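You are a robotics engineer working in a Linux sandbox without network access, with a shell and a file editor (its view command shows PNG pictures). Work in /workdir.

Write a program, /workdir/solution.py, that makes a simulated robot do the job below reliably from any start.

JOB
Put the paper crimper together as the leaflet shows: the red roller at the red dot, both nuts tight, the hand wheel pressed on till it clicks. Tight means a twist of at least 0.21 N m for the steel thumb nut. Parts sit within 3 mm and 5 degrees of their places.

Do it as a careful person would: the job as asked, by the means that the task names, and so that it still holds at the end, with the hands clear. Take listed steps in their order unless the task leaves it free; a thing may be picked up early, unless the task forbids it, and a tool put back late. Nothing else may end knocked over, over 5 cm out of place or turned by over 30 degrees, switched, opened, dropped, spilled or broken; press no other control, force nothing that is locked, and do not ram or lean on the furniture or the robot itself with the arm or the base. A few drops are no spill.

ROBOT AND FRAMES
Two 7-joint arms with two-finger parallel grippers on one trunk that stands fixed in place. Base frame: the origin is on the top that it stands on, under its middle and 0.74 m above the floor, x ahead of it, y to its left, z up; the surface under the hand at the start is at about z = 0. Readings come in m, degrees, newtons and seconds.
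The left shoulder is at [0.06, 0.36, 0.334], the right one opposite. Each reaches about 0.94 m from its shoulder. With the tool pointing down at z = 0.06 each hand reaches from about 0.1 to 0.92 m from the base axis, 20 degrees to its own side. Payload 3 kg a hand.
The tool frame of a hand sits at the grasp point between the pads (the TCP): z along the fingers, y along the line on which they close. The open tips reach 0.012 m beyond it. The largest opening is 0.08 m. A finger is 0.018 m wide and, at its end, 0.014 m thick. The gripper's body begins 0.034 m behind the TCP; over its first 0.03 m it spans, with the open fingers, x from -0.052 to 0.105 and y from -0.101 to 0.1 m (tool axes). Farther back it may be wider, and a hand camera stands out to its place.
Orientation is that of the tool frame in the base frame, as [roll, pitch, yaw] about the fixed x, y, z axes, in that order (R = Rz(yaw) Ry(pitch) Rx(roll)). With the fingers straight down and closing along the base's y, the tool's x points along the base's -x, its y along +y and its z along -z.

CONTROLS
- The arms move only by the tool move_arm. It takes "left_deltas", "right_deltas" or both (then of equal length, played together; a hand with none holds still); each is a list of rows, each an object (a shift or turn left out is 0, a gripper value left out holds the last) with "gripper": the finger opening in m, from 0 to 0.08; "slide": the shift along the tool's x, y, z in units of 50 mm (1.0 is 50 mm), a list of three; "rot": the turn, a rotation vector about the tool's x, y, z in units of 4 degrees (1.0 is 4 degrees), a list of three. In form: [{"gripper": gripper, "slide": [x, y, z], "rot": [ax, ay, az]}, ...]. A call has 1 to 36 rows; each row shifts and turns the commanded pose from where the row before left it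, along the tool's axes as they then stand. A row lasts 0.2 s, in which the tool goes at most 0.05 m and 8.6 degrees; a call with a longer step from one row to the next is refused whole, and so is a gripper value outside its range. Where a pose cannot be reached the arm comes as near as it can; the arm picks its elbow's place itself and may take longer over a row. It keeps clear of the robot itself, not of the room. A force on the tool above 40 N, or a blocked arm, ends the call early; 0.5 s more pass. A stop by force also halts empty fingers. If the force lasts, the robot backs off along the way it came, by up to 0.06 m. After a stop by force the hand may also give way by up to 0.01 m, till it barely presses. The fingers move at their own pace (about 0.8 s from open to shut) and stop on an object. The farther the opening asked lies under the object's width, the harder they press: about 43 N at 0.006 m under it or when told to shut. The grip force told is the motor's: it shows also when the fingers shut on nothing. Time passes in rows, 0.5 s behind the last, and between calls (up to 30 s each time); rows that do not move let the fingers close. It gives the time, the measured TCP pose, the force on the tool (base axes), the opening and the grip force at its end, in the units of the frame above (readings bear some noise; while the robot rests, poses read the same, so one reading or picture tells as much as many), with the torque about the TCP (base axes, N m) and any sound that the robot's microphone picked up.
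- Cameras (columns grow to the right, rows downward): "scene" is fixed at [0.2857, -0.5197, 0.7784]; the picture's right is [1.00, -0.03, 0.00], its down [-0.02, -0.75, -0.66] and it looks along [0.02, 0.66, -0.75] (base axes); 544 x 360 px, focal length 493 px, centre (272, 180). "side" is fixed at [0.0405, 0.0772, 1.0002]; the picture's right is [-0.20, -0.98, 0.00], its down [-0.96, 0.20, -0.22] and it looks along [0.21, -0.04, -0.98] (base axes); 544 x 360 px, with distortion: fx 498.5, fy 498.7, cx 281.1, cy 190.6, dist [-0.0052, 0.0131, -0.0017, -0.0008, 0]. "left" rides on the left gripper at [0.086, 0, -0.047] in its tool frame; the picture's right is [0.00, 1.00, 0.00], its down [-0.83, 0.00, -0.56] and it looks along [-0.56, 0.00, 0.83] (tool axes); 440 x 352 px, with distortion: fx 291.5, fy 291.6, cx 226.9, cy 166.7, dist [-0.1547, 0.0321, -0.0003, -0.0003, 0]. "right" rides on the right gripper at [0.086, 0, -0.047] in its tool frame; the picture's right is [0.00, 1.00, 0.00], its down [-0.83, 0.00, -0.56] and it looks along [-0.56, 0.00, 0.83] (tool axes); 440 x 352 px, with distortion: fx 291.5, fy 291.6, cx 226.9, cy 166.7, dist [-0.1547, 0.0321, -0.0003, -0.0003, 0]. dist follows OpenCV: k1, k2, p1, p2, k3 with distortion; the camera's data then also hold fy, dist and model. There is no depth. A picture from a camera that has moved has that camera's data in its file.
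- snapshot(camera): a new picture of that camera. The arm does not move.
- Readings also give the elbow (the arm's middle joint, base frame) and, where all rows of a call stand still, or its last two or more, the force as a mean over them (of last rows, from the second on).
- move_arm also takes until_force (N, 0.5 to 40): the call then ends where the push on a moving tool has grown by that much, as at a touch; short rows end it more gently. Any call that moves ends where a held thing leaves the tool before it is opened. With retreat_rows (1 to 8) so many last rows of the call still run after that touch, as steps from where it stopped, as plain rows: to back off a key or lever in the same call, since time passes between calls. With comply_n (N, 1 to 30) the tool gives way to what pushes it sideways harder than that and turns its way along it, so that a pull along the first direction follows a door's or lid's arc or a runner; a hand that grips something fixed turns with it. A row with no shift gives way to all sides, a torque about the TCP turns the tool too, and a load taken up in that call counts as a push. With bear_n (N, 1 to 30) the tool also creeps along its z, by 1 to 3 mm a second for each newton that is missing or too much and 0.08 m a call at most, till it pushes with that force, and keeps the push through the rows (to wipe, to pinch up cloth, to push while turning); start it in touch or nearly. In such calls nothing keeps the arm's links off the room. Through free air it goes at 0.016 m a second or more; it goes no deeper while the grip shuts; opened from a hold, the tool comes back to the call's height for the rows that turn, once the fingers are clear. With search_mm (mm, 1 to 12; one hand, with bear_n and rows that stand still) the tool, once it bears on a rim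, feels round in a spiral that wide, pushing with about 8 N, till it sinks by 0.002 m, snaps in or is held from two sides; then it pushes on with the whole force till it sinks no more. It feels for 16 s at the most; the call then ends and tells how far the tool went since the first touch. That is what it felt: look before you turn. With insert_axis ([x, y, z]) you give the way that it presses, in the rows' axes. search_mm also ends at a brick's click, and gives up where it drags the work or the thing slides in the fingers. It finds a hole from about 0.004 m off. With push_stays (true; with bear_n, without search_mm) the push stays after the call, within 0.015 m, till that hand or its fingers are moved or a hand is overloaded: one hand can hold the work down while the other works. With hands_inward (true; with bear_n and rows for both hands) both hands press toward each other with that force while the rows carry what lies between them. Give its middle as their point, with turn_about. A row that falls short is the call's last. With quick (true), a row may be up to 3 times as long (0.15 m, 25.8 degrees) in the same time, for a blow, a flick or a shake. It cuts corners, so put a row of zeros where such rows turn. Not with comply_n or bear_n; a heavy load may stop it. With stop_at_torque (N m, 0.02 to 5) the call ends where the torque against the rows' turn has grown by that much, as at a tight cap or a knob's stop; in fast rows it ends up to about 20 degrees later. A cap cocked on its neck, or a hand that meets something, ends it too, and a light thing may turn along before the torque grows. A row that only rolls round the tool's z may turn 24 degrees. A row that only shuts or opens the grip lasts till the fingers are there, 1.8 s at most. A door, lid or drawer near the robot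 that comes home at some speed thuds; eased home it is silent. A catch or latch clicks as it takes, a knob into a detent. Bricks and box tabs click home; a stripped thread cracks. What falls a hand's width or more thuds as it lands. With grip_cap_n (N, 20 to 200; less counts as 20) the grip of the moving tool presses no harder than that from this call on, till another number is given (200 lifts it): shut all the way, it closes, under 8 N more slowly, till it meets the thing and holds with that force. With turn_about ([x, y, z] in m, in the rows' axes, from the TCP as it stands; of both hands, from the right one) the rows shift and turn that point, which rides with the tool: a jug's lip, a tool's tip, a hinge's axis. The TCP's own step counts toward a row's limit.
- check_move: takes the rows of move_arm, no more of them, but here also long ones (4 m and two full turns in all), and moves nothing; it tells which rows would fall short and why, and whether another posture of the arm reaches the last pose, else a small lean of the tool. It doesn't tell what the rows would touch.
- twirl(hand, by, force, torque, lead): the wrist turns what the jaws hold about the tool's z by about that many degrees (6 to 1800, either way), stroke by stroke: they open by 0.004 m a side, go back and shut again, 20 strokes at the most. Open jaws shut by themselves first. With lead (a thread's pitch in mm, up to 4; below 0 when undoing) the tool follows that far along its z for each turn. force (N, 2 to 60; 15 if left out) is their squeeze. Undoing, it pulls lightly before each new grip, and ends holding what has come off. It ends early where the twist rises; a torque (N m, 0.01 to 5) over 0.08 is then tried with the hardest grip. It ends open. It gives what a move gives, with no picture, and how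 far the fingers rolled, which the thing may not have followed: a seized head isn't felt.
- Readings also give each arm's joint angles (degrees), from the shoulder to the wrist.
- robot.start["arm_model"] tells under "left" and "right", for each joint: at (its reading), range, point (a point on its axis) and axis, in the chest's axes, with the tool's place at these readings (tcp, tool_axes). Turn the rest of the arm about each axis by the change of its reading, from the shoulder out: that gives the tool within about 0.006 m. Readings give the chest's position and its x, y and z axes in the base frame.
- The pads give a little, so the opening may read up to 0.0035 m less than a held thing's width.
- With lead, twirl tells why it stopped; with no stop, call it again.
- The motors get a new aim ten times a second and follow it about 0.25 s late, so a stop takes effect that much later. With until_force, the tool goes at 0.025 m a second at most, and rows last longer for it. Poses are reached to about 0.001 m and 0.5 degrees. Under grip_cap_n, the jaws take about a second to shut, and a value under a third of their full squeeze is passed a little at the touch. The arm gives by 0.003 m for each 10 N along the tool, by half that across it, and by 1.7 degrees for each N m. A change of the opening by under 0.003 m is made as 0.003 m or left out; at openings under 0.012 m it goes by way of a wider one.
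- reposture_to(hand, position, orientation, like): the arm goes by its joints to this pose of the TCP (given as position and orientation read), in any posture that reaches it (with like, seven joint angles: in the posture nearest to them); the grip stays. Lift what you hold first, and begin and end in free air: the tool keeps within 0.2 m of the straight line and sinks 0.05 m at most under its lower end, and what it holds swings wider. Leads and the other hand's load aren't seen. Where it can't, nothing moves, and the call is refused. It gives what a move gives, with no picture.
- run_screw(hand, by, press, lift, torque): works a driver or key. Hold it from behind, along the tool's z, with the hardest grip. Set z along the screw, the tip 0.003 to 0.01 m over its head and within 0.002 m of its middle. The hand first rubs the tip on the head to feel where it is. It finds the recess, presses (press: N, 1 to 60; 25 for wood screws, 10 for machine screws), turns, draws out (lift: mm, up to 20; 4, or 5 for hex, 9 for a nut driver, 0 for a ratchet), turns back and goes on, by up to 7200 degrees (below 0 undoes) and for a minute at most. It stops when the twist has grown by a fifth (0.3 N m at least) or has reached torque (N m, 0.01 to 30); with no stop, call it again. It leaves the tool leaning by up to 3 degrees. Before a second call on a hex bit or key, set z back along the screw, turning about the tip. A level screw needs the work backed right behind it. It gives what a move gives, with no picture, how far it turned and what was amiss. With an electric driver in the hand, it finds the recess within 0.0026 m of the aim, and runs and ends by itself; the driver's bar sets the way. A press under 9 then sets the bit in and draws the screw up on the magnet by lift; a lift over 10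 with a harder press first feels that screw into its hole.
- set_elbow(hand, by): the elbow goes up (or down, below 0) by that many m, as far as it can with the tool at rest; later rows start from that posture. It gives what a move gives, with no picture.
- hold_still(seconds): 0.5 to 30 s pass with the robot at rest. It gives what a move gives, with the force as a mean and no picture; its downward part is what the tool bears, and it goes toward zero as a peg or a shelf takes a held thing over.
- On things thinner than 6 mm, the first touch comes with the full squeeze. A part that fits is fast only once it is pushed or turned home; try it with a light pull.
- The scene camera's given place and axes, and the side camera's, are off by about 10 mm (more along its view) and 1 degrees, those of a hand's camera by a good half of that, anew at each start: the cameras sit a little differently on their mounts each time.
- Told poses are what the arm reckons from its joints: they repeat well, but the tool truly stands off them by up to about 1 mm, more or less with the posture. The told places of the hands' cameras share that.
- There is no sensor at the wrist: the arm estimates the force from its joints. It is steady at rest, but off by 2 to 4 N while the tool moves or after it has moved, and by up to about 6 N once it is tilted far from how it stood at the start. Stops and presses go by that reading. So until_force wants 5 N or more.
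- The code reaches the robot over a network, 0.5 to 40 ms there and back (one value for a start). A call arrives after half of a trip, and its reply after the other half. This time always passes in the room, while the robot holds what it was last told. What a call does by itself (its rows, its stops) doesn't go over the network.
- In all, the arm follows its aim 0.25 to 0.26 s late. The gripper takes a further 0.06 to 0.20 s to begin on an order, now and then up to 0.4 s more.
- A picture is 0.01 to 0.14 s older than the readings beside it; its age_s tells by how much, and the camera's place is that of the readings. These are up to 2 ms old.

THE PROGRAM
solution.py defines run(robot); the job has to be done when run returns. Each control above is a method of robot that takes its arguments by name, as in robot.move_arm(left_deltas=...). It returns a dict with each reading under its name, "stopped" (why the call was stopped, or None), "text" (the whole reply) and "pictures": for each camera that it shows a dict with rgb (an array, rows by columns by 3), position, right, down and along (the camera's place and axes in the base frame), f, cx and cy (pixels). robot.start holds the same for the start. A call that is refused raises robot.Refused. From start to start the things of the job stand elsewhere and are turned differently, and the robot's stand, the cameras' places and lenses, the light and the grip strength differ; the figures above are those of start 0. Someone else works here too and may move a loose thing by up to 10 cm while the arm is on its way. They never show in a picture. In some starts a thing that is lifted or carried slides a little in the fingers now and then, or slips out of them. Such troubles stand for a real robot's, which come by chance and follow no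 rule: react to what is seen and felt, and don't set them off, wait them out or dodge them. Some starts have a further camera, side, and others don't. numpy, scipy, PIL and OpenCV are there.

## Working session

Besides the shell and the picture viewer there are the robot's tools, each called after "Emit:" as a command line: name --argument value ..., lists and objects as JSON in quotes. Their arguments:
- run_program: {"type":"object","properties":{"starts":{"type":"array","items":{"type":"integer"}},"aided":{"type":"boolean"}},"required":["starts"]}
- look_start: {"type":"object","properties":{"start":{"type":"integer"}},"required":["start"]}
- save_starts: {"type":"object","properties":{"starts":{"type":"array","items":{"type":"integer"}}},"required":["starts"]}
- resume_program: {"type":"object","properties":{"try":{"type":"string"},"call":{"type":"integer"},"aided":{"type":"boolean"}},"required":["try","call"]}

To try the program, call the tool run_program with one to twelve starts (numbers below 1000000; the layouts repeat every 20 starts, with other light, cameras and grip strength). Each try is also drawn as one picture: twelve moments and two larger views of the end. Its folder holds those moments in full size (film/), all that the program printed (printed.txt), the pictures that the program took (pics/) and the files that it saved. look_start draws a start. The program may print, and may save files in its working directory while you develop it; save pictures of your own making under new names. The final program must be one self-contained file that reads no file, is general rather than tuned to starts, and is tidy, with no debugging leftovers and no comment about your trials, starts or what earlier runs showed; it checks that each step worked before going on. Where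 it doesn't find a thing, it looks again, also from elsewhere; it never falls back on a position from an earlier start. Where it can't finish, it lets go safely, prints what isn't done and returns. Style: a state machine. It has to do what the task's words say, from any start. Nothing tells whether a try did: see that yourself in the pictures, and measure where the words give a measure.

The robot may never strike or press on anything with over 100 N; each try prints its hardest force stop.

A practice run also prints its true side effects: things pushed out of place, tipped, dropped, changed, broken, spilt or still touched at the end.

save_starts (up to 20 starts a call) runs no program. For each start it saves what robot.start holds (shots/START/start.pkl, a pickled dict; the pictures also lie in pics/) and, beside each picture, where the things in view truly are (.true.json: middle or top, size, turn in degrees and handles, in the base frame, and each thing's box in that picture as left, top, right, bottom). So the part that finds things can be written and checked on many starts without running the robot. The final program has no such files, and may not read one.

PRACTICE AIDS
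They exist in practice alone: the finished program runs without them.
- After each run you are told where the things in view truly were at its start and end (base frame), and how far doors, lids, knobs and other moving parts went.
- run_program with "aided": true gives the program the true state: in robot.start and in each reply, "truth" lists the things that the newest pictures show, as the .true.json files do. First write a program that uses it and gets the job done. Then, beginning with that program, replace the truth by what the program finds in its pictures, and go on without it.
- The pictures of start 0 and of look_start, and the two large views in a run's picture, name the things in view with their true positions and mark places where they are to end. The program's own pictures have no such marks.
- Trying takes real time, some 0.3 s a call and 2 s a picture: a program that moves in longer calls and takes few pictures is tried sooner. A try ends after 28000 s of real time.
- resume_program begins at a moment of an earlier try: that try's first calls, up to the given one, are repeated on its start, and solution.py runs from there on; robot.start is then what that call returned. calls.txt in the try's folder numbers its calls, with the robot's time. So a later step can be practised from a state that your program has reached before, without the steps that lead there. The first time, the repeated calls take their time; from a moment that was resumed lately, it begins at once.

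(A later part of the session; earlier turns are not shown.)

Emit:
run_program --starts '[112,113,114,115,116,117,118,119,120,121,122,123]' --aided false

```text
start 112: the program ran to its end; ended at 1430 s after 650 calls; force stops 0; side effects: none; picture: runs/061_start112/film.png
truly, at the start (base frame, m): brass bush middle [0.36, 0.277, 0.008], turned 10.0 degrees; brass bush middle [0.283, 0.295, 0.008], turned -128.0 degrees; spacer sleeve middle [0.481, 0.358, 0.066], turned -81.0 degrees; idle roller middle [0.314, 0.119, 0.055], turned -112.0 degrees; brass bush middle [0.387, -0.202, 0.009], turned 3.0 degrees; brass bush middle [0.31, -0.108, 0.008], turned -100.0 degrees; spacer sleeve middle [0.486, -0.196, 0.066], turned -81.0 degrees; drive roller middle [0.496, -0.049, 0.062], turned -118.0 degrees; bearing plate middle [0.198, 0.031, 0.005], turned -103.0 degrees; steel thumb nut middle [0.317, 0.172, 0.009], turned -74.0 degrees; steel thumb nut middle [0.323, -0.178, 0.009], turned 8.0 degrees; hand wheel middle [0.484, 0.158, 0.014], turned -157.0 degrees; paper crimper leaflet middle [0.645, -0.001, 0.133], turned -89.0 degrees; parts block middle [0.451, -0.171, 0.022], turned -81.0 degrees; parts block middle [0.455, 0.322, 0.022], turned -81.0 degrees; brass thumb nut middle [0.508, -0.33, 0.009], turned 90.0 degrees
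truly, at the end (base frame, m): brass bush middle [0.408, 0.091, 0.019], turned 130.0 degrees; brass bush middle [0.408, 0.06, 0.019], turned -47.0 degrees; spacer sleeve middle [0.408, 0.141, 0.058], turned -51.0 degrees; idle roller middle [0.408, 0.091, 0.062], turned -41.0 degrees; brass bush middle [0.408, 0.091, 0.109], turned -79.0 degrees; brass bush middle [0.409, 0.06, 0.109], turned -162.0 degrees; spacer sleeve middle [0.408, 0.009, 0.058], turned -25.0 degrees; drive roller middle [0.408, 0.06, 0.069], turned -119.0 degrees; bearing plate middle [0.408, 0.076, 0.103], turned -90.0 degrees; steel thumb nut middle [0.408, 0.009, 0.117], turned -99.0 degrees; steel thumb nut middle [0.408, 0.141, 0.117], turned -17.0 degrees; hand wheel middle [0.408, 0.06, 0.133], turned -17.0 degrees
carry: the right arm was stopped on its way (stopped (right hand): the held thing left the tool; the commanded pose is now the measured one)
lower bush: in place
lower bush: in place
red roller: in place
idle roller: in place
grasp: the sleeve slid in the fingers
sleeve: in place
sleeve: in place
plate: in place
approach: the bush is no longer where it was
upper bush: in place
lay: the right hand does not get down (stopped in row 5 (right hand): the held thing left the tool; the commanded pose is now the measured one)
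upper bush: in place
thumb nut: in place
thumb nut: in place
hand wheel: in place
The crimper is put together.

start 113: the program ran to its end; ended at 964 s after 398 calls; force stops 0; side effects: none; picture: runs/061_start113/film.png
truly, at the start (base frame, m): brass bush middle [0.261, 0.245, 0.026], turned -126.0 degrees; brass bush middle [0.36, 0.375, 0.008], turned 134.0 degrees; spacer sleeve middle [0.461, 0.367, 0.066], turned -100.0 degrees; idle roller middle [0.391, 0.315, 0.061], turned -154.0 degrees; brass bush middle [0.224, 0.112, 0.008], turned -31.0 degrees; brass bush middle [0.337, -0.16, 0.008], turned -21.0 degrees; spacer sleeve middle [0.501, -0.13, 0.066], turned -89.0 degrees; drive roller middle [0.512, 0.026, 0.062], turned 166.0 degrees; bearing plate middle [0.28, 0.038, 0.005], turned 130.0 degrees; steel thumb nut middle [0.265, 0.251, 0.009], turned -150.0 degrees; steel thumb nut middle [0.314, -0.104, 0.009], turned 113.0 degrees; hand wheel middle [0.491, 0.122, 0.014], turned 124.0 degrees; paper crimper leaflet middle [0.648, 0.133, 0.133], turned -91.0 degrees; parts block middle [0.469, -0.1, 0.022], turned -89.0 degrees; parts block middle [0.425, 0.341, 0.022], turned -100.0 degrees
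truly, at the end (base frame, m): brass bush middle [0.408, 0.109, 0.019], turned -86.0 degrees; brass bush middle [0.408, 0.109, 0.109], turned 3.0 degrees; spacer sleeve middle [0.408, 0.191, 0.058], turned 90.0 degrees; idle roller middle [0.409, 0.141, 0.062], turned -84.0 degrees; brass bush middle [0.408, 0.141, 0.019], turned 79.0 degrees; brass bush middle [0.408, 0.141, 0.109], turned 30.0 degrees; spacer sleeve middle [0.408, 0.059, 0.058], turned -39.0 degrees; drive roller middle [0.408, 0.109, 0.069], turned 166.0 degrees; bearing plate middle [0.409, 0.125, 0.103], turned 90.0 degrees; steel thumb nut middle [0.408, 0.191, 0.117], turned 161.0 degrees; steel thumb nut middle [0.408, 0.059, 0.117], turned 82.0 degrees; hand wheel middle [0.408, 0.109, 0.133], turned -66.0 degrees
lower bush: in place
lower bush: in place
red roller: in place
idle roller: in place
sleeve: in place
sleeve: in place
plate: in place
upper bush: in place
upper bush: in place
approach: the nut is no longer where it was
thumb nut: in place
thumb nut: in place
hand wheel: in place
The crimper is put together.

start 114: the program ran to its end; ended at 1031 s after 426 calls; force stops 0; side effects: none; picture: runs/061_start114/film.png
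truly, at the start (base frame, m): brass bush middle [0.349, 0.028, 0.008], turned -68.0 degrees; brass bush middle [0.377, 0.371, 0.008], turned -18.0 degrees; spacer sleeve middle [0.479, 0.316, 0.066], turned -90.0 degrees; idle roller middle [0.509, 0.147, 0.055], turned 12.0 degrees; brass bush middle [0.425, 0.052, 0.026], turned 97.0 degrees; brass bush middle [0.263, -0.054, 0.008], turned -56.0 degrees; spacer sleeve middle [0.485, -0.129, 0.066], turned -60.0 degrees; drive roller middle [0.494, 0.008, 0.062], turned 102.0 degrees; bearing plate middle [0.234, 0.1, 0.005], turned -141.0 degrees; steel thumb nut middle [0.282, 0.304, 0.009], turned 78.0 degrees; steel thumb nut middle [0.225, -0.07, 0.009], turned -57.0 degrees; hand wheel middle [0.494, 0.067, 0.014], turned 90.0 degrees; parts block middle [0.448, 0.285, 0.022], turned -90.0 degrees; paper crimper leaflet middle [0.642, 0.087, 0.133], turned -90.0 degrees; parts block middle [0.443, -0.118, 0.022], turned -60.0 degrees; brass thumb nut middle [0.508, -0.33, 0.009], turned 90.0 degrees
truly, at the end (base frame, m): brass bush middle [0.408, 0.09, 0.109], turned 121.0 degrees; brass bush middle [0.408, 0.059, 0.109], turned 25.0 degrees; spacer sleeve middle [0.408, 0.141, 0.058], turned 139.0 degrees; idle roller middle [0.408, 0.09, 0.062], turned 83.0 degrees; brass bush middle [0.408, 0.059, 0.019], turned 116.0 degrees; brass bush middle [0.408, 0.09, 0.019], turned -166.0 degrees; spacer sleeve middle [0.408, 0.009, 0.058], turned -10.0 degrees; drive roller middle [0.408, 0.059, 0.069], turned 101.0 degrees; bearing plate middle [0.408, 0.075, 0.103], turned -90.0 degrees; steel thumb nut middle [0.408, 0.009, 0.117], turned 32.0 degrees; steel thumb nut middle [0.408, 0.141, 0.117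], turned -85.0 degrees; hand wheel middle [0.408, 0.059, 0.133], turned -90.0 degrees
lower bush: in place
lower bush: in place
red roller: in place
idle roller: in place
sleeve: in place
sleeve: in place
plate: in place
upper bush: in place
upper bush: in place
thumb nut: in place
thumb nut: in place
hand wheel: in place
The crimper is put together.

start 115: the program ran to its end; ended at 1513 s after 706 calls; force stops 0; side effects: none; picture: runs/061_start115/film.png
truly, at the start (base frame, m): brass bush middle [0.183, 0.08, 0.008], turned -61.0 degrees; brass bush middle [0.494, 0.243, 0.008], turned 102.0 degrees; spacer sleeve middle [0.376, 0.362, 0.066], turned -77.0 degrees; idle roller middle [0.391, 0.302, 0.061], turned -77.0 degrees; brass bush middle [0.335, -0.071, 0.008], turned -28.0 degrees; brass bush middle [0.276, 0.008, 0.018], turned 41.0 degrees; spacer sleeve middle [0.468, -0.085, 0.066], turned -87.0 degrees; drive roller middle [0.569, -0.033, 0.015], turned -86.0 degrees; bearing plate middle [0.226, 0.013, 0.005], turned -18.0 degrees; steel thumb nut middle [0.204, 0.225, 0.009], turned 3.0 degrees; steel thumb nut middle [0.48, 0.064, 0.009], turned -16.0 degrees; hand wheel middle [0.478, 0.159, 0.014], turned -75.0 degrees; parts block middle [0.353, 0.325, 0.022], turned -77.0 degrees; paper crimper leaflet middle [0.638, 0.248, 0.133], turned -93.0 degrees; parts block middle [0.436, -0.056, 0.022], turned -87.0 degrees
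truly, at the end (base frame, m): brass bush middle [0.408, 0.141, 0.109], turned 154.0 degrees; brass bush middle [0.409, 0.11, 0.109], turned 140.0 degrees; spacer sleeve middle [0.408, 0.191, 0.058], turned -76.0 degrees; idle roller middle [0.408, 0.14, 0.062], turned -7.0 degrees; brass bush middle [0.408, 0.14, 0.019], turned -145.0 degrees; brass bush middle [0.408, 0.11, 0.019], turned 112.0 degrees; spacer sleeve middle [0.408, 0.059, 0.058], turned -37.0 degrees; drive roller middle [0.409, 0.11, 0.069], turned 1.0 degrees; bearing plate middle [0.408, 0.126, 0.103], turned -90.0 degrees; steel thumb nut middle [0.408, 0.191, 0.117], turned -25.0 degrees; steel thumb nut middle [0.408, 0.059, 0.117], turned -10.0 degrees; hand wheel middle [0.409, 0.11, 0.133], turned 98.0 degrees
lower bush: in place
lower bush: in place
red roller: in place
idle roller: in place
sleeve: in place
sleeve: in place
carry: the right arm was stopped on its way (stopped (right hand): the held thing left the tool; the commanded pose is now the measured one)
plate: in place
upper bush: in place
upper bush: in place
thumb nut: in place
thumb nut: in place
carry: the right hand did not arrive (stopped in row 5 (right hand): the held thing left the tool; the commanded pose is now the measured one)
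hand wheel: in place
The crimper is put together.

start 116: the program ran to its end; ended at 1094 s after 425 calls; force stops 0; side effects: none; picture: runs/061_start116/film.png
truly, at the start (base frame, m): brass bush middle [0.321, 0.415, 0.008], turned -6.0 degrees; brass bush middle [0.248, 0.114, 0.008], turned 39.0 degrees; spacer sleeve middle [0.429, 0.366, 0.066], turned -90.0 degrees; idle roller middle [0.262, 0.313, 0.055], turned -39.0 degrees; brass bush middle [0.235, -0.078, 0.026], turned -126.0 degrees; brass bush middle [0.296, 0.009, 0.008], turned 1.0 degrees; spacer sleeve middle [0.37, -0.151, 0.066], turned -111.0 degrees; drive roller middle [0.451, 0.021, 0.062], turned 172.0 degrees; bearing plate middle [0.18, 0.163, 0.005], turned 120.0 degrees; steel thumb nut middle [0.415, 0.237, 0.009], turned 49.0 degrees; steel thumb nut middle [0.232, -0.089, 0.009], turned 145.0 degrees; hand wheel middle [0.44, 0.171, 0.014], turned -82.0 degrees; paper crimper leaflet middle [0.589, 0.134, 0.133], turned -89.0 degrees; parts block middle [0.398, 0.335, 0.022], turned -90.0 degrees; parts block middle [0.352, -0.111, 0.022], turned -111.0 degrees
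truly, at the end (base frame, m): brass bush middle [0.358, 0.141, 0.109], turned -7.0 degrees; brass bush middle [0.358, 0.11, 0.109], turned 108.0 degrees; spacer sleeve middle [0.358, 0.191, 0.058], turned 77.0 degrees; idle roller middle [0.359, 0.141, 0.062], turned -114.0 degrees; brass bush middle [0.358, 0.11, 0.019], turned -59.0 degrees; brass bush middle [0.358, 0.141, 0.019], turned -97.0 degrees; spacer sleeve middle [0.358, 0.059, 0.058], turned -60.0 degrees; drive roller middle [0.359, 0.11, 0.069], turned 165.0 degrees; bearing plate middle [0.358, 0.125, 0.103], turned 90.0 degrees; steel thumb nut middle [0.358, 0.059, 0.117], turned 23.0 degrees; steel thumb nut middle [0.358, 0.191, 0.117], turned 111.0 degrees; hand wheel middle [0.359, 0.11, 0.133], turned 64.0 degrees
lower bush: in place
lower bush: in place
red roller: in place
idle roller: in place
sleeve: in place
sleeve: in place
plate: in place
upper bush: in place
upper bush: in place
thumb nut: in place
thumb nut: in place
hand wheel: in place
The crimper is put together.

start 117: the program ran to its end; ended at 1276 s after 586 calls; force stops 0; side effects: none; picture: runs/061_start117/film.png
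truly, at the start (base frame, m): brass bush middle [0.239, 0.182, 0.008], turned -110.0 degrees; brass bush middle [0.335, 0.092, 0.01], turned 94.0 degrees; spacer sleeve middle [0.483, 0.322, 0.066], turned -95.0 degrees; idle roller middle [0.461, 0.121, 0.055], turned 90.0 degrees; brass bush middle [0.412, -0.071, 0.008], turned -18.0 degrees; brass bush middle [0.462, 0.166, 0.008], turned -42.0 degrees; spacer sleeve middle [0.469, -0.163, 0.066], turned -83.0 degrees; drive roller middle [0.431, -0.237, 0.062], turned 158.0 degrees; bearing plate middle [0.185, 0.109, 0.005], turned -13.0 degrees; steel thumb nut middle [0.327, 0.231, 0.009], turned -130.0 degrees; steel thumb nut middle [0.338, -0.049, 0.009], turned 163.0 degrees; hand wheel middle [0.491, 0.012, 0.014], turned -166.0 degrees; parts block middle [0.45, 0.294, 0.022], turned -95.0 degrees; paper crimper leaflet middle [0.637, 0.06, 0.133], turned -91.0 degrees; parts block middle [0.434, -0.136, 0.022], turned -83.0 degrees; brass thumb nut middle [0.508, -0.33, 0.009], turned 90.0 degrees
truly, at the end (base frame, m): brass bush middle [0.408, 0.06, 0.019], turned -150.0 degrees; brass bush middle [0.408, 0.06, 0.109], turned 25.0 degrees; spacer sleeve middle [0.407, 0.141, 0.058], turned 125.0 degrees; idle roller middle [0.408, 0.09, 0.062], turned 161.0 degrees; brass bush middle [0.408, 0.091, 0.109], turned -146.0 degrees; brass bush middle [0.408, 0.091, 0.019], turned 138.0 degrees; spacer sleeve middle [0.408, 0.009, 0.058], turned -33.0 degrees; drive roller middle [0.408, 0.06, 0.069], turned 158.0 degrees; bearing plate middle [0.408, 0.075, 0.103], turned -90.0 degrees; steel thumb nut middle [0.408, 0.009, 0.117], turned -156.0 degrees; steel thumb nut middle [0.408, 0.141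, 0.117], turned 127.0 degrees; hand wheel middle [0.408, 0.06, 0.133], turned 54.0 degrees
lower bush: in place
lower bush: in place
red roller: in place
idle roller: in place
sleeve: in place
sleeve: in place
plate: in place
upper bush: in place
upper bush: in place
thumb nut: in place
thumb nut: in place
hand wheel: in place
The crimper is put together.

start 118: the program ran to its end; ended at 1040 s after 436 calls; force stops 0; side effects: none; picture: runs/061_start118/film.png
truly, at the start (base frame, m): brass bush middle [0.289, 0.275, 0.008], turned -116.0 degrees; brass bush middle [0.497, 0.214, 0.008], turned 10.0 degrees; spacer sleeve middle [0.483, 0.342, 0.066], turned -87.0 degrees; idle roller middle [0.414, 0.206, 0.055], turned 110.0 degrees; brass bush middle [0.365, 0.02, 0.008], turned -20.0 degrees; brass bush middle [0.382, -0.036, 0.008], turned 86.0 degrees; spacer sleeve middle [0.471, -0.19, 0.066], turned -99.0 degrees; drive roller middle [0.44, -0.014, 0.062], turned -60.0 degrees; bearing plate middle [0.281, 0.126, 0.005], turned -76.0 degrees; steel thumb nut middle [0.344, 0.249, 0.009], turned -143.0 degrees; steel thumb nut middle [0.337, -0.056, 0.009], turned 22.0 degrees; hand wheel middle [0.48, 0.077, 0.014], turned -93.0 degrees; paper crimper leaflet middle [0.643, 0.111, 0.133], turned -88.0 degrees; parts block middle [0.445, -0.155, 0.022], turned -99.0 degrees; parts block middle [0.453, 0.31, 0.022], turned -87.0 degrees
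truly, at the end (base frame, m): brass bush middle [0.408, 0.091, 0.019], turned 104.0 degrees; brass bush middle [0.408, 0.06, 0.109], turned 53.0 degrees; spacer sleeve middle [0.408, 0.141, 0.058], turned -67.0 degrees; idle roller middle [0.407, 0.09, 0.062], turned 179.0 degrees; brass bush middle [0.408, 0.06, 0.019], turned -167.0 degrees; brass bush middle [0.408, 0.091, 0.109], turned -109.0 degrees; spacer sleeve middle [0.408, 0.009, 0.058], turned -54.0 degrees; drive roller middle [0.408, 0.06, 0.069], turned -56.0 degrees; bearing plate middle [0.408, 0.075, 0.103], turned -90.0 degrees; steel thumb nut middle [0.408, 0.141, 0.117], turned -159.0 degrees; steel thumb nut middle [0.408, 0.009, 0.117], turned -11.0 degrees; hand wheel middle [0.408, 0.06, 0.133], turned 87.0 degrees
insert: the bush is not in the hand
lower bush: in place
grasp: the red roller slid in the fingers
red roller: in place
idle roller: in place
sleeve: in place
sleeve: in place
plate: in place
upper bush: in place
upper bush: in place
thumb nut: in place
grasp: the right hand does not get up (stopped in row 7 (right hand): the held thing left the tool; the commanded pose is now the measured one)
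thumb nut: in place
hand wheel: in place
The crimper is put together.

start 119: the program ran to its end; ended at 1097 s after 417 calls; force stops 0; side effects: none; picture: runs/061_start119/film.png
truly, at the start (base frame, m): brass bush middle [0.343, 0.305, 0.008], turned 116.0 degrees; brass bush middle [0.49, 0.234, 0.008], turned -4.0 degrees; spacer sleeve middle [0.486, 0.368, 0.066], turned -92.0 degrees; idle roller middle [0.458, 0.155, 0.055], turned 126.0 degrees; brass bush middle [0.356, 0.079, 0.008], turned 156.0 degrees; brass bush middle [0.31, 0.21, 0.008], turned -175.0 degrees; spacer sleeve middle [0.473, -0.107, 0.066], turned -94.0 degrees; drive roller middle [0.317, -0.022, 0.015], turned -94.0 degrees; bearing plate middle [0.247, 0.086, 0.005], turned -95.0 degrees; steel thumb nut middle [0.293, 0.256, 0.009], turned -106.0 degrees; steel thumb nut middle [0.26, -0.083, 0.009], turned 52.0 degrees; hand wheel middle [0.486, 0.032, 0.014], turned 77.0 degrees; paper crimper leaflet middle [0.639, 0.09, 0.133], turned -88.0 degrees; parts block middle [0.444, -0.074, 0.022], turned -94.0 degrees; parts block middle [0.454, 0.338, 0.022], turned -92.0 degrees; brass thumb nut middle [0.508, -0.28, 0.009], turned 90.0 degrees
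truly, at the end (base frame, m): brass bush middle [0.408, 0.109, 0.019], turned 146.0 degrees; brass bush middle [0.408, 0.141, 0.109], turned 46.0 degrees; spacer sleeve middle [0.408, 0.191, 0.058], turned 88.0 degrees; idle roller middle [0.408, 0.141, 0.062], turned -163.0 degrees; brass bush middle [0.408, 0.141, 0.019], turned -162.0 degrees; brass bush middle [0.408, 0.11, 0.109], turned -122.0 degrees; spacer sleeve middle [0.408, 0.059, 0.058], turned -45.0 degrees; drive roller middle [0.408, 0.109, 0.069], turned 74.0 degrees; bearing plate middle [0.408, 0.125, 0.103], turned -90.0 degrees; steel thumb nut middle [0.408, 0.059, 0.117], turned -142.0 degrees; steel thumb nut middle [0.408, 0.191, 0.117], turned 25.0 degrees; hand wheel middle [0.408, 0.109, 0.133], turned 66.0 degrees
lower bush: in place
lower bush: in place
red roller: in place
idle roller: in place
sleeve: in place
sleeve: in place
plate: in place
upper bush: in place
upper bush: in place
thumb nut: in place
thumb nut: in place
hand wheel: in place
The crimper is put together.

start 120: the program ran to its end; ended at 1141 s after 475 calls; force stops 0; side effects: none; picture: runs/061_start120/film.png
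truly, at the start (base frame, m): brass bush middle [0.299, 0.037, 0.026], turned 121.0 degrees; brass bush middle [0.245, 0.252, 0.008], turned -53.0 degrees; spacer sleeve middle [0.403, 0.319, 0.066], turned -89.0 degrees; idle roller middle [0.392, 0.102, 0.055], turned 166.0 degrees; brass bush middle [0.139, 0.121, 0.008], turned -125.0 degrees; brass bush middle [0.312, 0.104, 0.026], turned 16.0 degrees; spacer sleeve middle [0.356, -0.188, 0.066], turned -91.0 degrees; drive roller middle [0.324, -0.067, 0.062], turned -95.0 degrees; bearing plate middle [0.136, -0.014, 0.005], turned -123.0 degrees; steel thumb nut middle [0.255, 0.141, 0.009], turned -146.0 degrees; steel thumb nut middle [0.236, -0.04, 0.009], turned 131.0 degrees; hand wheel middle [0.391, 0.013, 0.014], turned -32.0 degrees; paper crimper leaflet middle [0.544, 0.085, 0.133], turned -91.0 degrees; parts block middle [0.372, 0.288, 0.022], turned -89.0 degrees; parts block middle [0.326, -0.157, 0.022], turned -91.0 degrees; brass thumb nut middle [0.408, -0.33, 0.009], turned 90.0 degrees
truly, at the end (base frame, m): brass bush middle [0.308, 0.09, 0.019], turned -77.0 degrees; brass bush middle [0.308, 0.091, 0.109], turned -134.0 degrees; spacer sleeve middle [0.308, 0.009, 0.058], turned -39.0 degrees; idle roller middle [0.308, 0.09, 0.062], turned -134.0 degrees; brass bush middle [0.308, 0.059, 0.109], turned 23.0 degrees; brass bush middle [0.308, 0.059, 0.019], turned -165.0 degrees; spacer sleeve middle [0.308, 0.141, 0.058], turned -61.0 degrees; drive roller middle [0.308, 0.059, 0.069], turned -97.0 degrees; bearing plate middle [0.308, 0.075, 0.103], turned 90.0 degrees; steel thumb nut middle [0.308, 0.141, 0.117], turned -76.0 degrees; steel thumb nut middle [0.308,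 0.009, 0.117], turned 106.0 degrees; hand wheel middle [0.308, 0.059, 0.133], turned 176.0 degrees
lower bush: in place
lower bush: in place
red roller: in place
idle roller: in place
sleeve: in place
sleeve: in place
plate: in place
upper bush: in place
upper bush: in place
thumb nut: in place
thumb nut: in place
hand wheel: in place
The crimper is put together.

start 121: the program ran to its end; ended at 1138 s after 501 calls; force stops 0; side effects: none; picture: runs/061_start121/film.png
truly, at the start (base frame, m): brass bush middle [0.378, -0.003, 0.008], turned -139.0 degrees; brass bush middle [0.281, 0.294, 0.026], turned -114.0 degrees; spacer sleeve middle [0.429, 0.414, 0.066], turned -63.0 degrees; idle roller middle [0.353, 0.253, 0.055], turned -15.0 degrees; brass bush middle [0.313, 0.08, 0.008], turned 52.0 degrees; brass bush middle [0.466, 0.127, 0.008], turned 35.0 degrees; spacer sleeve middle [0.486, -0.125, 0.066], turned -91.0 degrees; drive roller middle [0.505, 0.08, 0.062], turned 88.0 degrees; bearing plate middle [0.18, -0.016, 0.005], turned -29.0 degrees; steel thumb nut middle [0.279, 0.287, 0.009], turned 23.0 degrees; steel thumb nut middle [0.341, -0.057, 0.009], turned 96.0 degrees; hand wheel middle [0.495, 0.19, 0.014], turned -9.0 degrees; paper crimper leaflet middle [0.642, 0.167, 0.133], turned -91.0 degrees; parts block middle [0.455, -0.094, 0.022], turned -91.0 degrees; parts block middle [0.415, 0.372, 0.022], turned -63.0 degrees
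truly, at the end (base frame, m): brass bush middle [0.409, 0.141, 0.109], turned -117.0 degrees; brass bush middle [0.408, 0.141, 0.019], turned -9.0 degrees; spacer sleeve middle [0.408, 0.191, 0.058], turned -33.0 degrees; idle roller middle [0.409, 0.141, 0.062], turned 62.0 degrees; brass bush middle [0.408, 0.11, 0.109], turned 90.0 degrees; brass bush middle [0.408, 0.109, 0.019], turned -23.0 degrees; spacer sleeve middle [0.408, 0.059, 0.058], turned -41.0 degrees; drive roller middle [0.408, 0.11, 0.069], turned 89.0 degrees; bearing plate middle [0.408, 0.125, 0.103], turned -90.0 degrees; steel thumb nut middle [0.408, 0.191, 0.117], turned -24.0 degrees; steel thumb nut middle [0.408, 0.059, 0.117], turned 73.0 degrees; hand wheel middle [0.408, 0.11, 0.133], turned 131.0 degrees
lower bush: in place
lower bush: in place
red roller: in place
idle roller: in place
sleeve: in place
sleeve: in place
plate: in place
upper bush: in place
upper bush: in place
thumb nut: in place
thumb nut: in place
hand wheel: in place
The crimper is put together.

start 122: the program ran to its end; ended at 1004 s after 436 calls; force stops 0; side effects: none; picture: runs/061_start122/film.png
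truly, at the start (base frame, m): brass bush middle [0.294, 0.239, 0.008], turned -37.0 degrees; brass bush middle [0.311, 0.343, 0.008], turned -34.0 degrees; spacer sleeve middle [0.463, 0.335, 0.066], turned -73.0 degrees; idle roller middle [0.481, 0.276, 0.061], turned -73.0 degrees; brass bush middle [0.558, -0.193, 0.008], turned 5.0 degrees; brass bush middle [0.41, 0.109, 0.026], turned -33.0 degrees; spacer sleeve middle [0.476, -0.163, 0.066], turned -102.0 degrees; drive roller middle [0.489, -0.102, 0.068], turned -102.0 degrees; bearing plate middle [0.169, -0.02, 0.005], turned -156.0 degrees; steel thumb nut middle [0.472, 0.155, 0.009], turned -165.0 degrees; steel thumb nut middle [0.303, -0.048, 0.009], turned 103.0 degrees; hand wheel middle [0.494, 0.03, 0.014], turned 113.0 degrees; paper crimper leaflet middle [0.642, 0.077, 0.133], turned -90.0 degrees; parts block middle [0.443, 0.297, 0.022], turned -73.0 degrees; parts block middle [0.452, -0.126, 0.022], turned -102.0 degrees; brass thumb nut middle [0.508, -0.33, 0.009], turned 90.0 degrees
truly, at the end (base frame, m): brass bush middle [0.408, 0.06, 0.109], turned -4.0 degrees; brass bush middle [0.408, 0.09, 0.019], turned -172.0 degrees; spacer sleeve middle [0.408, 0.142, 0.058], turned 137.0 degrees; idle roller middle [0.408, 0.09, 0.062], turned -4.0 degrees; brass bush middle [0.409, 0.09, 0.109], turned 35.0 degrees; brass bush middle [0.408, 0.06, 0.019], turned 88.0 degrees; spacer sleeve middle [0.408, 0.009, 0.058], turned -52.0 degrees; drive roller middle [0.408, 0.06, 0.069], turned -102.0 degrees; bearing plate middle [0.408, 0.075, 0.103], turned 90.0 degrees; steel thumb nut middle [0.408, 0.141, 0.117], turned 77.0 degrees; steel thumb nut middle [0.408, 0.009, 0.117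], turned 78.0 degrees; hand wheel middle [0.408, 0.06, 0.133], turned -38.0 degrees
lower bush: in place
lower bush: in place
red roller: in place
idle roller: in place
sleeve: in place
sleeve: in place
approach: the plate is no longer where it was
plate: in place
upper bush: in place
upper bush: in place
thumb nut: in place
thumb nut: in place
hand wheel: in place
The crimper is put together.

start 123: the program ran to its end; ended at 1459 s after 668 calls; force stops 0; side effects: none; picture: runs/061_start123/film.png
truly, at the start (base frame, m): brass bush middle [0.275, 0.255, 0.008], turned -58.0 degrees; brass bush middle [0.472, 0.151, 0.008], turned 93.0 degrees; spacer sleeve middle [0.491, 0.42, 0.066], turned -98.0 degrees; idle roller middle [0.428, 0.267, 0.055], turned 3.0 degrees; brass bush middle [0.414, 0.144, 0.026], turned 54.0 degrees; brass bush middle [0.439, 0.189, 0.026], turned -82.0 degrees; spacer sleeve middle [0.491, -0.101, 0.066], turned -82.0 degrees; drive roller middle [0.472, 0.082, 0.062], turned -95.0 degrees; bearing plate middle [0.227, 0.289, 0.005], turned 80.0 degrees; steel thumb nut middle [0.349, 0.387, 0.009], turned -178.0 degrees; steel thumb nut middle [0.251, -0.007, 0.009], turned -79.0 degrees; hand wheel middle [0.499, 0.253, 0.014], turned -10.0 degrees; paper crimper leaflet middle [0.646, 0.189, 0.133], turned -89.0 degrees; parts block middle [0.456, -0.075, 0.022], turned -82.0 degrees; brass thumb nut middle [0.508, -0.23, 0.009], turned 90.0 degrees; parts block middle [0.456, 0.394, 0.022], turned -98.0 degrees
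truly, at the end (base frame, m): brass bush middle [0.408, 0.19, 0.109], turned -27.0 degrees; brass bush middle [0.408, 0.159, 0.109], turned 151.0 degrees; spacer sleeve middle [0.408, 0.109, 0.058], turned 132.0 degrees; idle roller middle [0.409, 0.191, 0.062], turned -53.0 degrees; brass bush middle [0.408, 0.159, 0.019], turned 15.0 degrees; brass bush middle [0.408, 0.191, 0.019], turned -111.0 degrees; spacer sleeve middle [0.408, 0.241, 0.058], turned -53.0 degrees; drive roller middle [0.408, 0.159, 0.069], turned -94.0 degrees; bearing plate middle [0.408, 0.175, 0.103], turned 90.0 degrees; steel thumb nut middle [0.408, 0.241, 0.117], turned 157.0 degrees; steel thumb nut middle [0.408, 0.109, 0.117], turned -102.0 degrees; hand wheel middle [0.408, 0.159, 0.133], turned 131.0 degrees
lower bush: in place
lower bush: in place
red roller: in place
insert: the idle roller does not go in
inspect: no idle roller shows where one was expected
grasp: the fingers met something beside the idle roller
grasp: the fingers met something beside the idle roller
grasp: the fingers met something beside the idle roller
idle roller: in place
sleeve: in place
sleeve: in place
plate: in place
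upper bush: in place
upper bush: in place
thumb nut: in place
thumb nut: in place
hand wheel: in place
The crimper is put together.
```

```bash
cd /workdir && cp solution.py v/sol_061.py && rm -rf src_061 && cp -r src src_061 && ls runs/061_start123 && head -c 1500 runs/061_start123/calls.txt && echo && grep -c . runs/061_start123/calls.txt && cat mont.py && cat src/80_job* | sed -n 1,400p
```

```text
calls.txt
film
film.png
pics
printed.txt
solution.py
1 0.7 s check_move
2 1.8 s move_arm
3 4.2 s reposture_to
4 4.2 s check_move
5 5.3 s move_arm
6 6.9 s reposture_to
7 7.7 s move_arm
8 8.6 s move_arm
9 8.6 s snapshot
10 10.3 s move_arm
11 10.4 s snapshot
12 13.5 s move_arm
13 13.5 s snapshot
14 16.5 s move_arm
15 16.5 s snapshot
16 18.3 s move_arm
17 18.3 s snapshot
18 20.6 s reposture_to
19 22.6 s reposture_to
20 23.4 s move_arm
21 24.3 s move_arm
22 24.3 s snapshot
23 26.1 s move_arm
24 26.1 s snapshot
25 27.6 s move_arm
26 27.6 s snapshot
27 30.8 s move_arm
28 30.8 s snapshot
29 32.4 s move_arm
30 32.4 s snapshot
31 33.9 s move_arm
32 34.0 s snapshot
33 37.1 s move_arm
34 37.1 s snapshot
35 39.2 s move_arm
36 39.2 s snapshot
37 41.4 s move_arm
38 41.5 s snapshot
39 75.5 s reposture_to
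40 76.7 s move_arm
41 76.7 s snapshot
42 77.0 s check_move
43 81.8 s move_arm
44 81.8 s snapshot
45 83.3 s move_arm
46 84.9 s move_arm
47 85.8 s move_arm
48 87.7 s move_arm
49 87.8 s check_move
50 89.1 s move_arm
51 90.6 s reposture_to
52 90.6 s check_move
53 96.7 s move_arm
54 98.0 s move_arm
55 100.8 s move_arm
56 101.8 s move_arm
57 104.9 s move_arm
58 104.9 s snapshot
59 113.3 s move_arm
60 115.1 s reposture_to
61 115.9 s move_arm
62 115.9 s snapshot
63 116.1 s check_move
64 121.0 s move_arm
65 121.0 s snapshot
66 122.5 s move_arm
67 124.1 s move_arm
68 125.0 s move_arm
69 127.0 s move_arm
70 127.0 s check_move
71 128.3 s move_arm
72 129.9 s reposture_to
73 129.9 s check_move
74 135.9 s move_arm
75 137.2 s move_arm
76 139.8 s move_arm
77 1
666
import sys
from PIL import Image, ImageDraw
run=sys.argv[1]; names=sys.argv[2:]
import glob
ims=[Image.open(glob.glob(f'runs/{run}/pics/{int(n):03d}_*.png')[0]).convert('RGB') for n in names]
C=4; R=(len(ims)+C-1)//C; w,h=440,352
o=Image.new('RGB',(C*w,R*h))
for i,(im,n) in enumerate(zip(ims,names)):
    ImageDraw.Draw(im).text((4,4),n,fill=(255,255,0)); o.paste(im,(i%C*w,i//C*h))
o.save('v/m.png')


# ---------------------------------------------------------------- the job

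PATIENCE = 8            # setbacks or detours in a row after which the job is given up
SEATED = 2 * MM         # how far over its seat a part may rest
TOUCH = 7               # N
TIGHT = 0.21            # N m
THREAD = 1.25 * MM      # the pitch of the studs


class Job:
    """A state machine: each state is a method that does one thing and gives the next state."""

    def __init__(self, robot):
        self.troubles = (Setback, robot.Refused, ValueError, cv2.error)
        self.left, self.right = Arm(robot, "left"), Arm(robot, "right")
        self.left.twin, self.right.twin = self.right, self.left
        self.arm = self.right
        self.bench = Bench()
        self.errand = None
        self.suspect = None
        self.held = None
        self.hold = None
        self.setbacks = 0
        self.detours = 0
        self.searches = 0
        self.pulls = 0
        self.firm = 0
        self.doubts = {}

    def run(self):
        state = self.begin
        while state:
            try:
                state = state()
            except self.troubles as trouble:
                print(f"{state.__name__}: {trouble}")
                self.setbacks += 1
                state = self.recover if self.setbacks <= PATIENCE else self.give_up

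    # -- helpers

    @property
    def plan(self):
        return self.errand.plan

    def arms(self):
        """What it costs to use each arm."""
        return {self.arm: 0.0, self.arm.twin: 1.5}

    def park(self, arm):
        if np.abs(arm.q - arm.parked).max() > 3:
            travel(arm, arm.chain.forward(arm.parked)[0], arm.parked, self.bench.around())

    def use(self, arm):
        self.park(arm.twin)
        self.arm = arm

    def make_round(self, arm, stops=None):
        """Pictures of the whole bench, or from the stops that are given."""
        self.use(arm)
        swivel, usual = ROUNDS[arm.name]
        height, pitch = GAZES[self.searches % len(GAZES)]
        poses = [Pose(np.array([x, y, height]), tool_axes(yaw, pitch)) for x, y, yaw in stops or usual]
        travel(arm, poses[0], arm.chain.posture(poses[0], swivel), self.bench.around())
        arm.grip(0.08)
        views = []
        for pose in poses:
            arm.feel(pose, 0.045)
            views.append(arm.look())
        return views

    def look_closely(self, thing):
        """Pictures of a thing from several sides."""
        stops = viewpoints(self.bench, thing, self.arm)
        if len(stops) < 2 and len(other := viewpoints(self.bench, thing, self.arm.twin)) > len(stops):
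            self.use(self.arm.twin)
            stops = other
        views = []
        for stance in stops:
            travel(self.arm, stance.tool, stance.q, self.bench.around())
            descend(self.arm, stance, 0.0)
            views.append(self.arm.look())
        return views

    def sits(self, thing, views):
        """Whether a part shows in its seat: in these pictures, or else in some from near, which are added to them.

        A bush must show more clearly, as one that lies tipped over its hole looks much alike.
        """
        needed = (BELIEVED + SURE) / 2 if thing.shape is BUSH else SUSPECTED
        if seating(thing, views, self.bench.things) > needed:
            return True
        views += self.look_closely(thing)
        return seating(thing, views, self.bench.things) > needed

    def still_holding(self):
        return abs(self.arm.opening - self.hold.width) < self.hold.play

    def held_now(self):
        """The held part where it is now."""
        if not self.still_holding():
            raise Setback(f"the {self.held.shape.name} is not in the hand")
        self.held.pose = self.arm.tool @ self.hold.pose
        return self.held

    def tool_for(self, pose):
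        """The hand's pose that has the held part at this pose, its foot exactly so even if the hand leans."""
        tool = pose @ self.hold.pose.inverse()
        foot = self.hold.pose.place(-self.held.shape.half * Z)
        return tool.shifted((self.arm.aim.R - self.arm.tool.R) @ foot)

    def let_go(self):
        """Opens the fingers and rises off the part, which is a thing on the bench again."""
        thing, self.held = self.held_now(), None
        self.bench.things.append(thing)
        self.arm.grip(self.plan.put.opening)
        return thing

    def slide(self):
        """Looks how far the held part has slid down in the fingers, and allows for that from now on."""
        drop = sag(self.held_now(), self.arm.look())
        if drop <= 1.5 * MM:
            return 0.0
        self.hold.pose = self.hold.pose.shifted(-drop * self.arm.tool.R[2])
        return drop

    def is_down(self):
        """Whether the held part is as low as its seat lets it go."""
        thing = self.held_now()
        over = thing.pose.p[2] - self.plan.put.thing.p[2] - (4 * SEATED if thing.shape.is_long else SEATED)
        return over < 0 or over < thing.shape.leeway and over < self.slide()

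    def to_nut(self, roll=0.0):
        """Brings the open jaws round the nut that is on its stud."""
        R = self.plan.put.tool.R
        self.arm.move(Pose(self.plan.thing.pose.p - R @ self.hold.pose.p, R @ about(Z, roll)))

    def twists(self):
        """Turns the nut on in small steps with the hardest grip, and gives the twist after each as felt in letting go.

        The pads carry most on the nut's flats, so the steps sweep over some of these.
        """
        arm = self.arm
        self.to_nut(-35)
        for _ in range(10):
            arm.grip(0.0)
            arm.roll(7, 3.6)
            strained = arm.moment
            arm.grip(self.plan.put.opening)
            yield (strained - arm.moment)[2]

    def clicked(self):
        return any(word in self.arm.heard for word in ("snap", "click"))

    def back_off(self, thing):
        self.arm.rise(max(0.045, thing.top + 0.03 - self.arm.tool.p[2]))

    def fastening(self):
        """The state that follows when the held part stands on its seat."""
        return {NUT: self.screw, WHEEL: self.press}.get(self.errand.seat.shape, self.release)

    # -- finding out

    def begin(self):
        """Gets to know the bench and the cameras."""
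        views = self.make_round(self.left) + self.make_round(self.right)
        if not self.bench.learn(views):
            self.searches += 1
            raise Setback("the crimper's base is not found")
        self.bench.complete(views)
        self.bench.clutter = find_clutter(views, self.bench.things)
        return self.choose

    def survey(self):
        """Looks over the bench again with the arm at work, and with the other if a part is still missing.

        One that stays lost is looked for further out. At last the parts that may have been knocked out are checked.
        """
        self.searches += 1
        bench, views = self.bench, []
        for arm in (self.arm, self.arm.twin):
            views += self.make_round(arm)
            bench.check(views)
            bench.take_in(views)
            bench.complete(views)
            if not any(map(bench.missing, KIT)):
                break
        if self.setbacks > 1 and any(map(bench.missing, KIT)):
            views += self.make_round(self.right, FAR_STOPS)
            bench.clutter = find_clutter(views, bench.things, WIDE_GRID)
            bench.complete(views, WIDE_GRID)
        for thing in bench.shaky():
            if thing.fixed and not self.sits(thing, views):
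                bench.unseat(thing)
                bench.complete(views)
        return self.choose

    def inspect(self):
        """Finds out from near how a doubtful part lies, and whether it is one at all."""
        thing, bench = self.suspect, self.bench
        views = self.look_closely(thing)
        found = find_parts(views, thing.shape, bench.others(thing), 1, thing) if views else [thing]
        if not found or views and found[0].score < (SUSPECTED + BELIEVED) / 2:
            bench.refute([thing])
            raise Setback(f"no {thing.shape.name} shows where one was expected")
        bench.things = [*bench.others(thing), replace(found[0], inspected=True)]
        return self.choose

    def choose(self):
        """Decides which part goes where next."""
        seats = self.bench.open_seats()
        if not seats:
            return self.finish
        if seats[0].shape is DRIVE and not self.bench.dot_seen:
            raise Setback("the red dot is not found")
        parts = self.bench.loose(seats[0].shape)
        if not parts:
            self.bench.refuted.clear()
            raise Setback(f"no {seats[0].shape.name} is found")
        self.errand = next_errand(self.bench, seats, self.arms())
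        if self.errand is None:
            self.suspect = first(part for part in parts if not part.inspected)
            if self.suspect:
                return self.inspect
            self.bench.refute([part for part in parts if part.score < BELIEVED])
            self.left.failed, self.right.failed = [], []
            raise Setback(f"there is no way to bring the {seats[0].label} to its place")
        thing = self.plan.thing
        doubtful = thing.score < (SURE if thing.shape.is_small else BELIEVED + 0.04) or not upright(thing)
        if thing.shape.is_round and doubtful and not thing.inspected:
            self.suspect = thing
            return self.inspect
        self.detours += self.errand.seat is None
        return self.approach if self.detours <= 2 * PATIENCE else self.give_up

    # -- fetching a part

    def approach(self):
        """Brings the open hand over the part, and makes sure that all still lies as it did."""
        arm, thing, pick, bench = self.plan.arm, self.plan.thing, self.plan.pick, self.bench
        self.use(arm)
        travel(arm, pick.tool, pick.q, bench.around())
        arm.grip(pick.opening)
        if gone := bench.check([arm.look()]):
            raise Setback(f"the {gone[0].shape.name} is no longer where it was")
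        descend(arm, pick, max(0.045, thing.top + 0.03 - pick.tool.p[2]))
        view, before = arm.look(), thing.pose
        if gone := bench.check([view]):
            raise Setback(f"the {gone[0].shape.name} is no longer where it was")
        fit([thing], [on_floor(2 * MM)], [view], bench.things)
        distance, angle = before.apart(thing.pose)
        if distance > 3 * MM or angle > 8:
            self.detours += 1
            return self.choose
        change = thing.pose @ before.inverse()
        pick.tool, pick.thing = change @ pick.tool, change @ pick.thing
        return self.grasp

    def grasp(self):
        """Shuts the fingers on the part and lifts it, unless it only needs fastening. One that slides is put back."""
        arm, thing, pick, hold = self.arm, self.plan.thing, self.plan.pick, self.plan.hold
        arm.move(pick.tool.shifted(max(8 * MM, thing.top + 0.015 - pick.tool.p[2]) * Z), 0.015)
        if arm.feel(pick.tool, 3 * MM, until_force=10) and arm.tool.apart(pick.tool)[0] > 2.5 * MM:
            arm.failed.append(pick.tool)
            raise Setback(f"the fingers met something beside the {thing.shape.name}")
        measured = arm.tool.inverse() @ pick.thing
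        arm.grip(0.0)
        if abs(arm.opening - hold.width) > hold.play:
            thing.inspected, thing.score = False, 0.0
            raise Setback(f"the fingers did not get the {thing.shape.name}")
        # The pads centre the part and square it to themselves; in their plane it stays as it was.
        lean = rotvec_of(measured.R @ hold.pose.R.T)[1]
        place = np.array([measured.p[0], hold.pose.p[1], measured.p[2]])
        self.hold = replace(hold, pose=Pose(place, turn(lean * Y) @ hold.pose.R), width=arm.opening)
        self.held, arm.heard = thing, ""
        self.bench.things.remove(thing)
        if self.errand.seat and self.bench.is_started(thing, self.errand.seat):
            self.plan.put = pick
            return self.fastening()
        arm.rise(0.024)
        if thing.shape.is_long and self.detours < PATIENCE and self.slide() > 6 * MM:
            print(f"grasp: the {thing.shape.name} slid in the fingers")
            self.detours += 1
            self.errand = Errand(replace(self.plan, put=pick))
            return self.lay
        return self.carry

    def carry(self):
        """Takes the part to above where it is to go."""
        put = self.plan.put
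        travel(self.arm, put.tool, put.q, self.bench.around(), self.hold.pose.place(self.held_now().shape.skin))
        self.held_now()
        return self.insert if self.errand.seat else self.lay

    def lay(self):
        """Sets the part down on the table, or in a hole of a parts block."""
        arm, put = self.arm, self.plan.put
        descend(arm, put, 0.015 if self.held.shape.is_small else 0.01 + SHAFT)
        arm.feel(self.tool_for(put.thing).shifted(-3 * MM * Z), 2 * MM, until_force=TOUCH - 1)
        thing = self.let_go()
        self.back_off(thing)
        thing.inspected, thing.score = False, 0.0
        if thing.foot < 5 * MM:
            thing.pose = settled(thing.shape, thing.pose).pose
        self.suspect = thing
        return self.inspect

    # -- putting it in its place

    def insert(self):
        """Lowers the part into its seat, and feels round for it where it rests too high."""
        arm, put, seat = self.arm, self.plan.put, self.errand.seat
        part = self.bench.seated(seat)
        self.doubts.pop(seat, None)
        standing = np.vstack([thing.skin for thing in self.bench.things if thing.fixed and thing.shape is not LEAFLET])
        entry = standing[level_gaps(standing, part.skin) < 3 * MM, 2].max() - part.foot - seat.slack * MM
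        descend(arm, put, entry + 0.025)
        arm.feel(self.tool_for(put.thing).shifted((entry + 0.012) * Z), 5 * MM, until_force=BUMP)
        goal = self.tool_for(put.thing)
        for reach in (0, 4, 7, 11):
            if reach:
                arm.play([{}, {}], bear_n=10, search_mm=reach, insert_axis=(-arm.tool.R[2]).tolist())
                goal = arm.aim.shifted((put.thing.p - self.held_now().pose.p) * Z)
            if not reach or not self.is_down():
                arm.feel(goal.shifted(-6 * MM * Z), (2 if entry < 0.04 else 4) * MM, until_force=TOUCH)
            if self.is_down():
                return self.fastening()
        raise Setback(f"the {seat.label} does not go in")

    def screw(self):
        """Runs the nut down its stud till it resists or must be down."""
        arm, nut = self.arm, self.plan.thing
        if self.held:
            self.let_go()
            self.firm = self.pulls = 0
        way = (nut.pose.p - self.bench.seated(self.errand.seat).pose.p)[2]
        turns, stopped = arm.twirl(2.0 if way > THREAD else 1.0, THREAD, 1.4 * TIGHT, self.plan.put.opening)
        nut.pose = nut.pose.shifted(-np.clip(way, 0.0, turns * THREAD) * Z)
        self.to_nut()
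        return self.tighten if stopped or way < THREAD else self.screw

    def tighten(self):
        """Pulls at the nut till it has twice stood more than the twist that counts as tight."""
        twists = []
        for twist in self.twists():
            twists.append(twist)
            self.firm += twist > 1.2 * TIGHT
            if self.firm == 2:
                break
        self.pulls += 1
        if self.firm < 2 and self.pulls < PATIENCE:
            return self.screw if np.mean(twists) < TIGHT / 3 else self.tighten
        if self.firm < 2:
            self.doubts[self.errand.seat] = "a thumb nut slipped in the fingers before it stood the twist asked for"
        self.back_off(self.plan.thing)
        return self.verify

    def press(self):
        """Presses the hand wheel on till it clicks, if need be with the fingertips."""
        arm = self.arm
        for force in (20, 28):
            if not self.clicked():
                arm.feel(arm.aim.shifted(-0.016 * Z), 1.5 * MM, until_force=force)
        thing = self.let_go()
        self.back_off(thing)
        if not self.clicked():
            arm.grip(0.0)
            top = Pose(thing.pose.p + (thing.shape.half + 0.012) * Z, swing(arm.aim.axis, -Z) @ arm.aim.R)
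            arm.move(top.shifted(0.01 * Z))
            arm.feel(top.shifted(-0.016 * Z), 1.5 * MM, until_force=33)
            self.back_off(thing)
        if not self.clicked():
            self.doubts[self.errand.seat] = "the hand wheel was pressed hard, but no click was heard"
        return self.verify

    def release(self):
        self.back_off(self.let_go())
        return self.verify

    def verify(self):
        """Looks whether the part sits in its place."""
        thing, seat, bench = self.plan.thing, self.errand.seat, self.bench
        part, views = bench.seated(seat), [self.arm.look()]
        thing.pose = part.pose
        is_seated = self.sits(thing, views)
        bench.things.remove(thing)
        if not is_seated:
            raise Setback(f"the {seat.label} is not in its place")
        bench.things.append(part)
        bench.look_for_dot(views)
        print(f"{seat.label}: in place")
        self.setbacks = self.detours = 0
        return self.choose

    # -- when something goes wrong, and at the end

    def recover(self):
        """Frees the hand, laying aside what it holds, and has the bench looked at again."""
```

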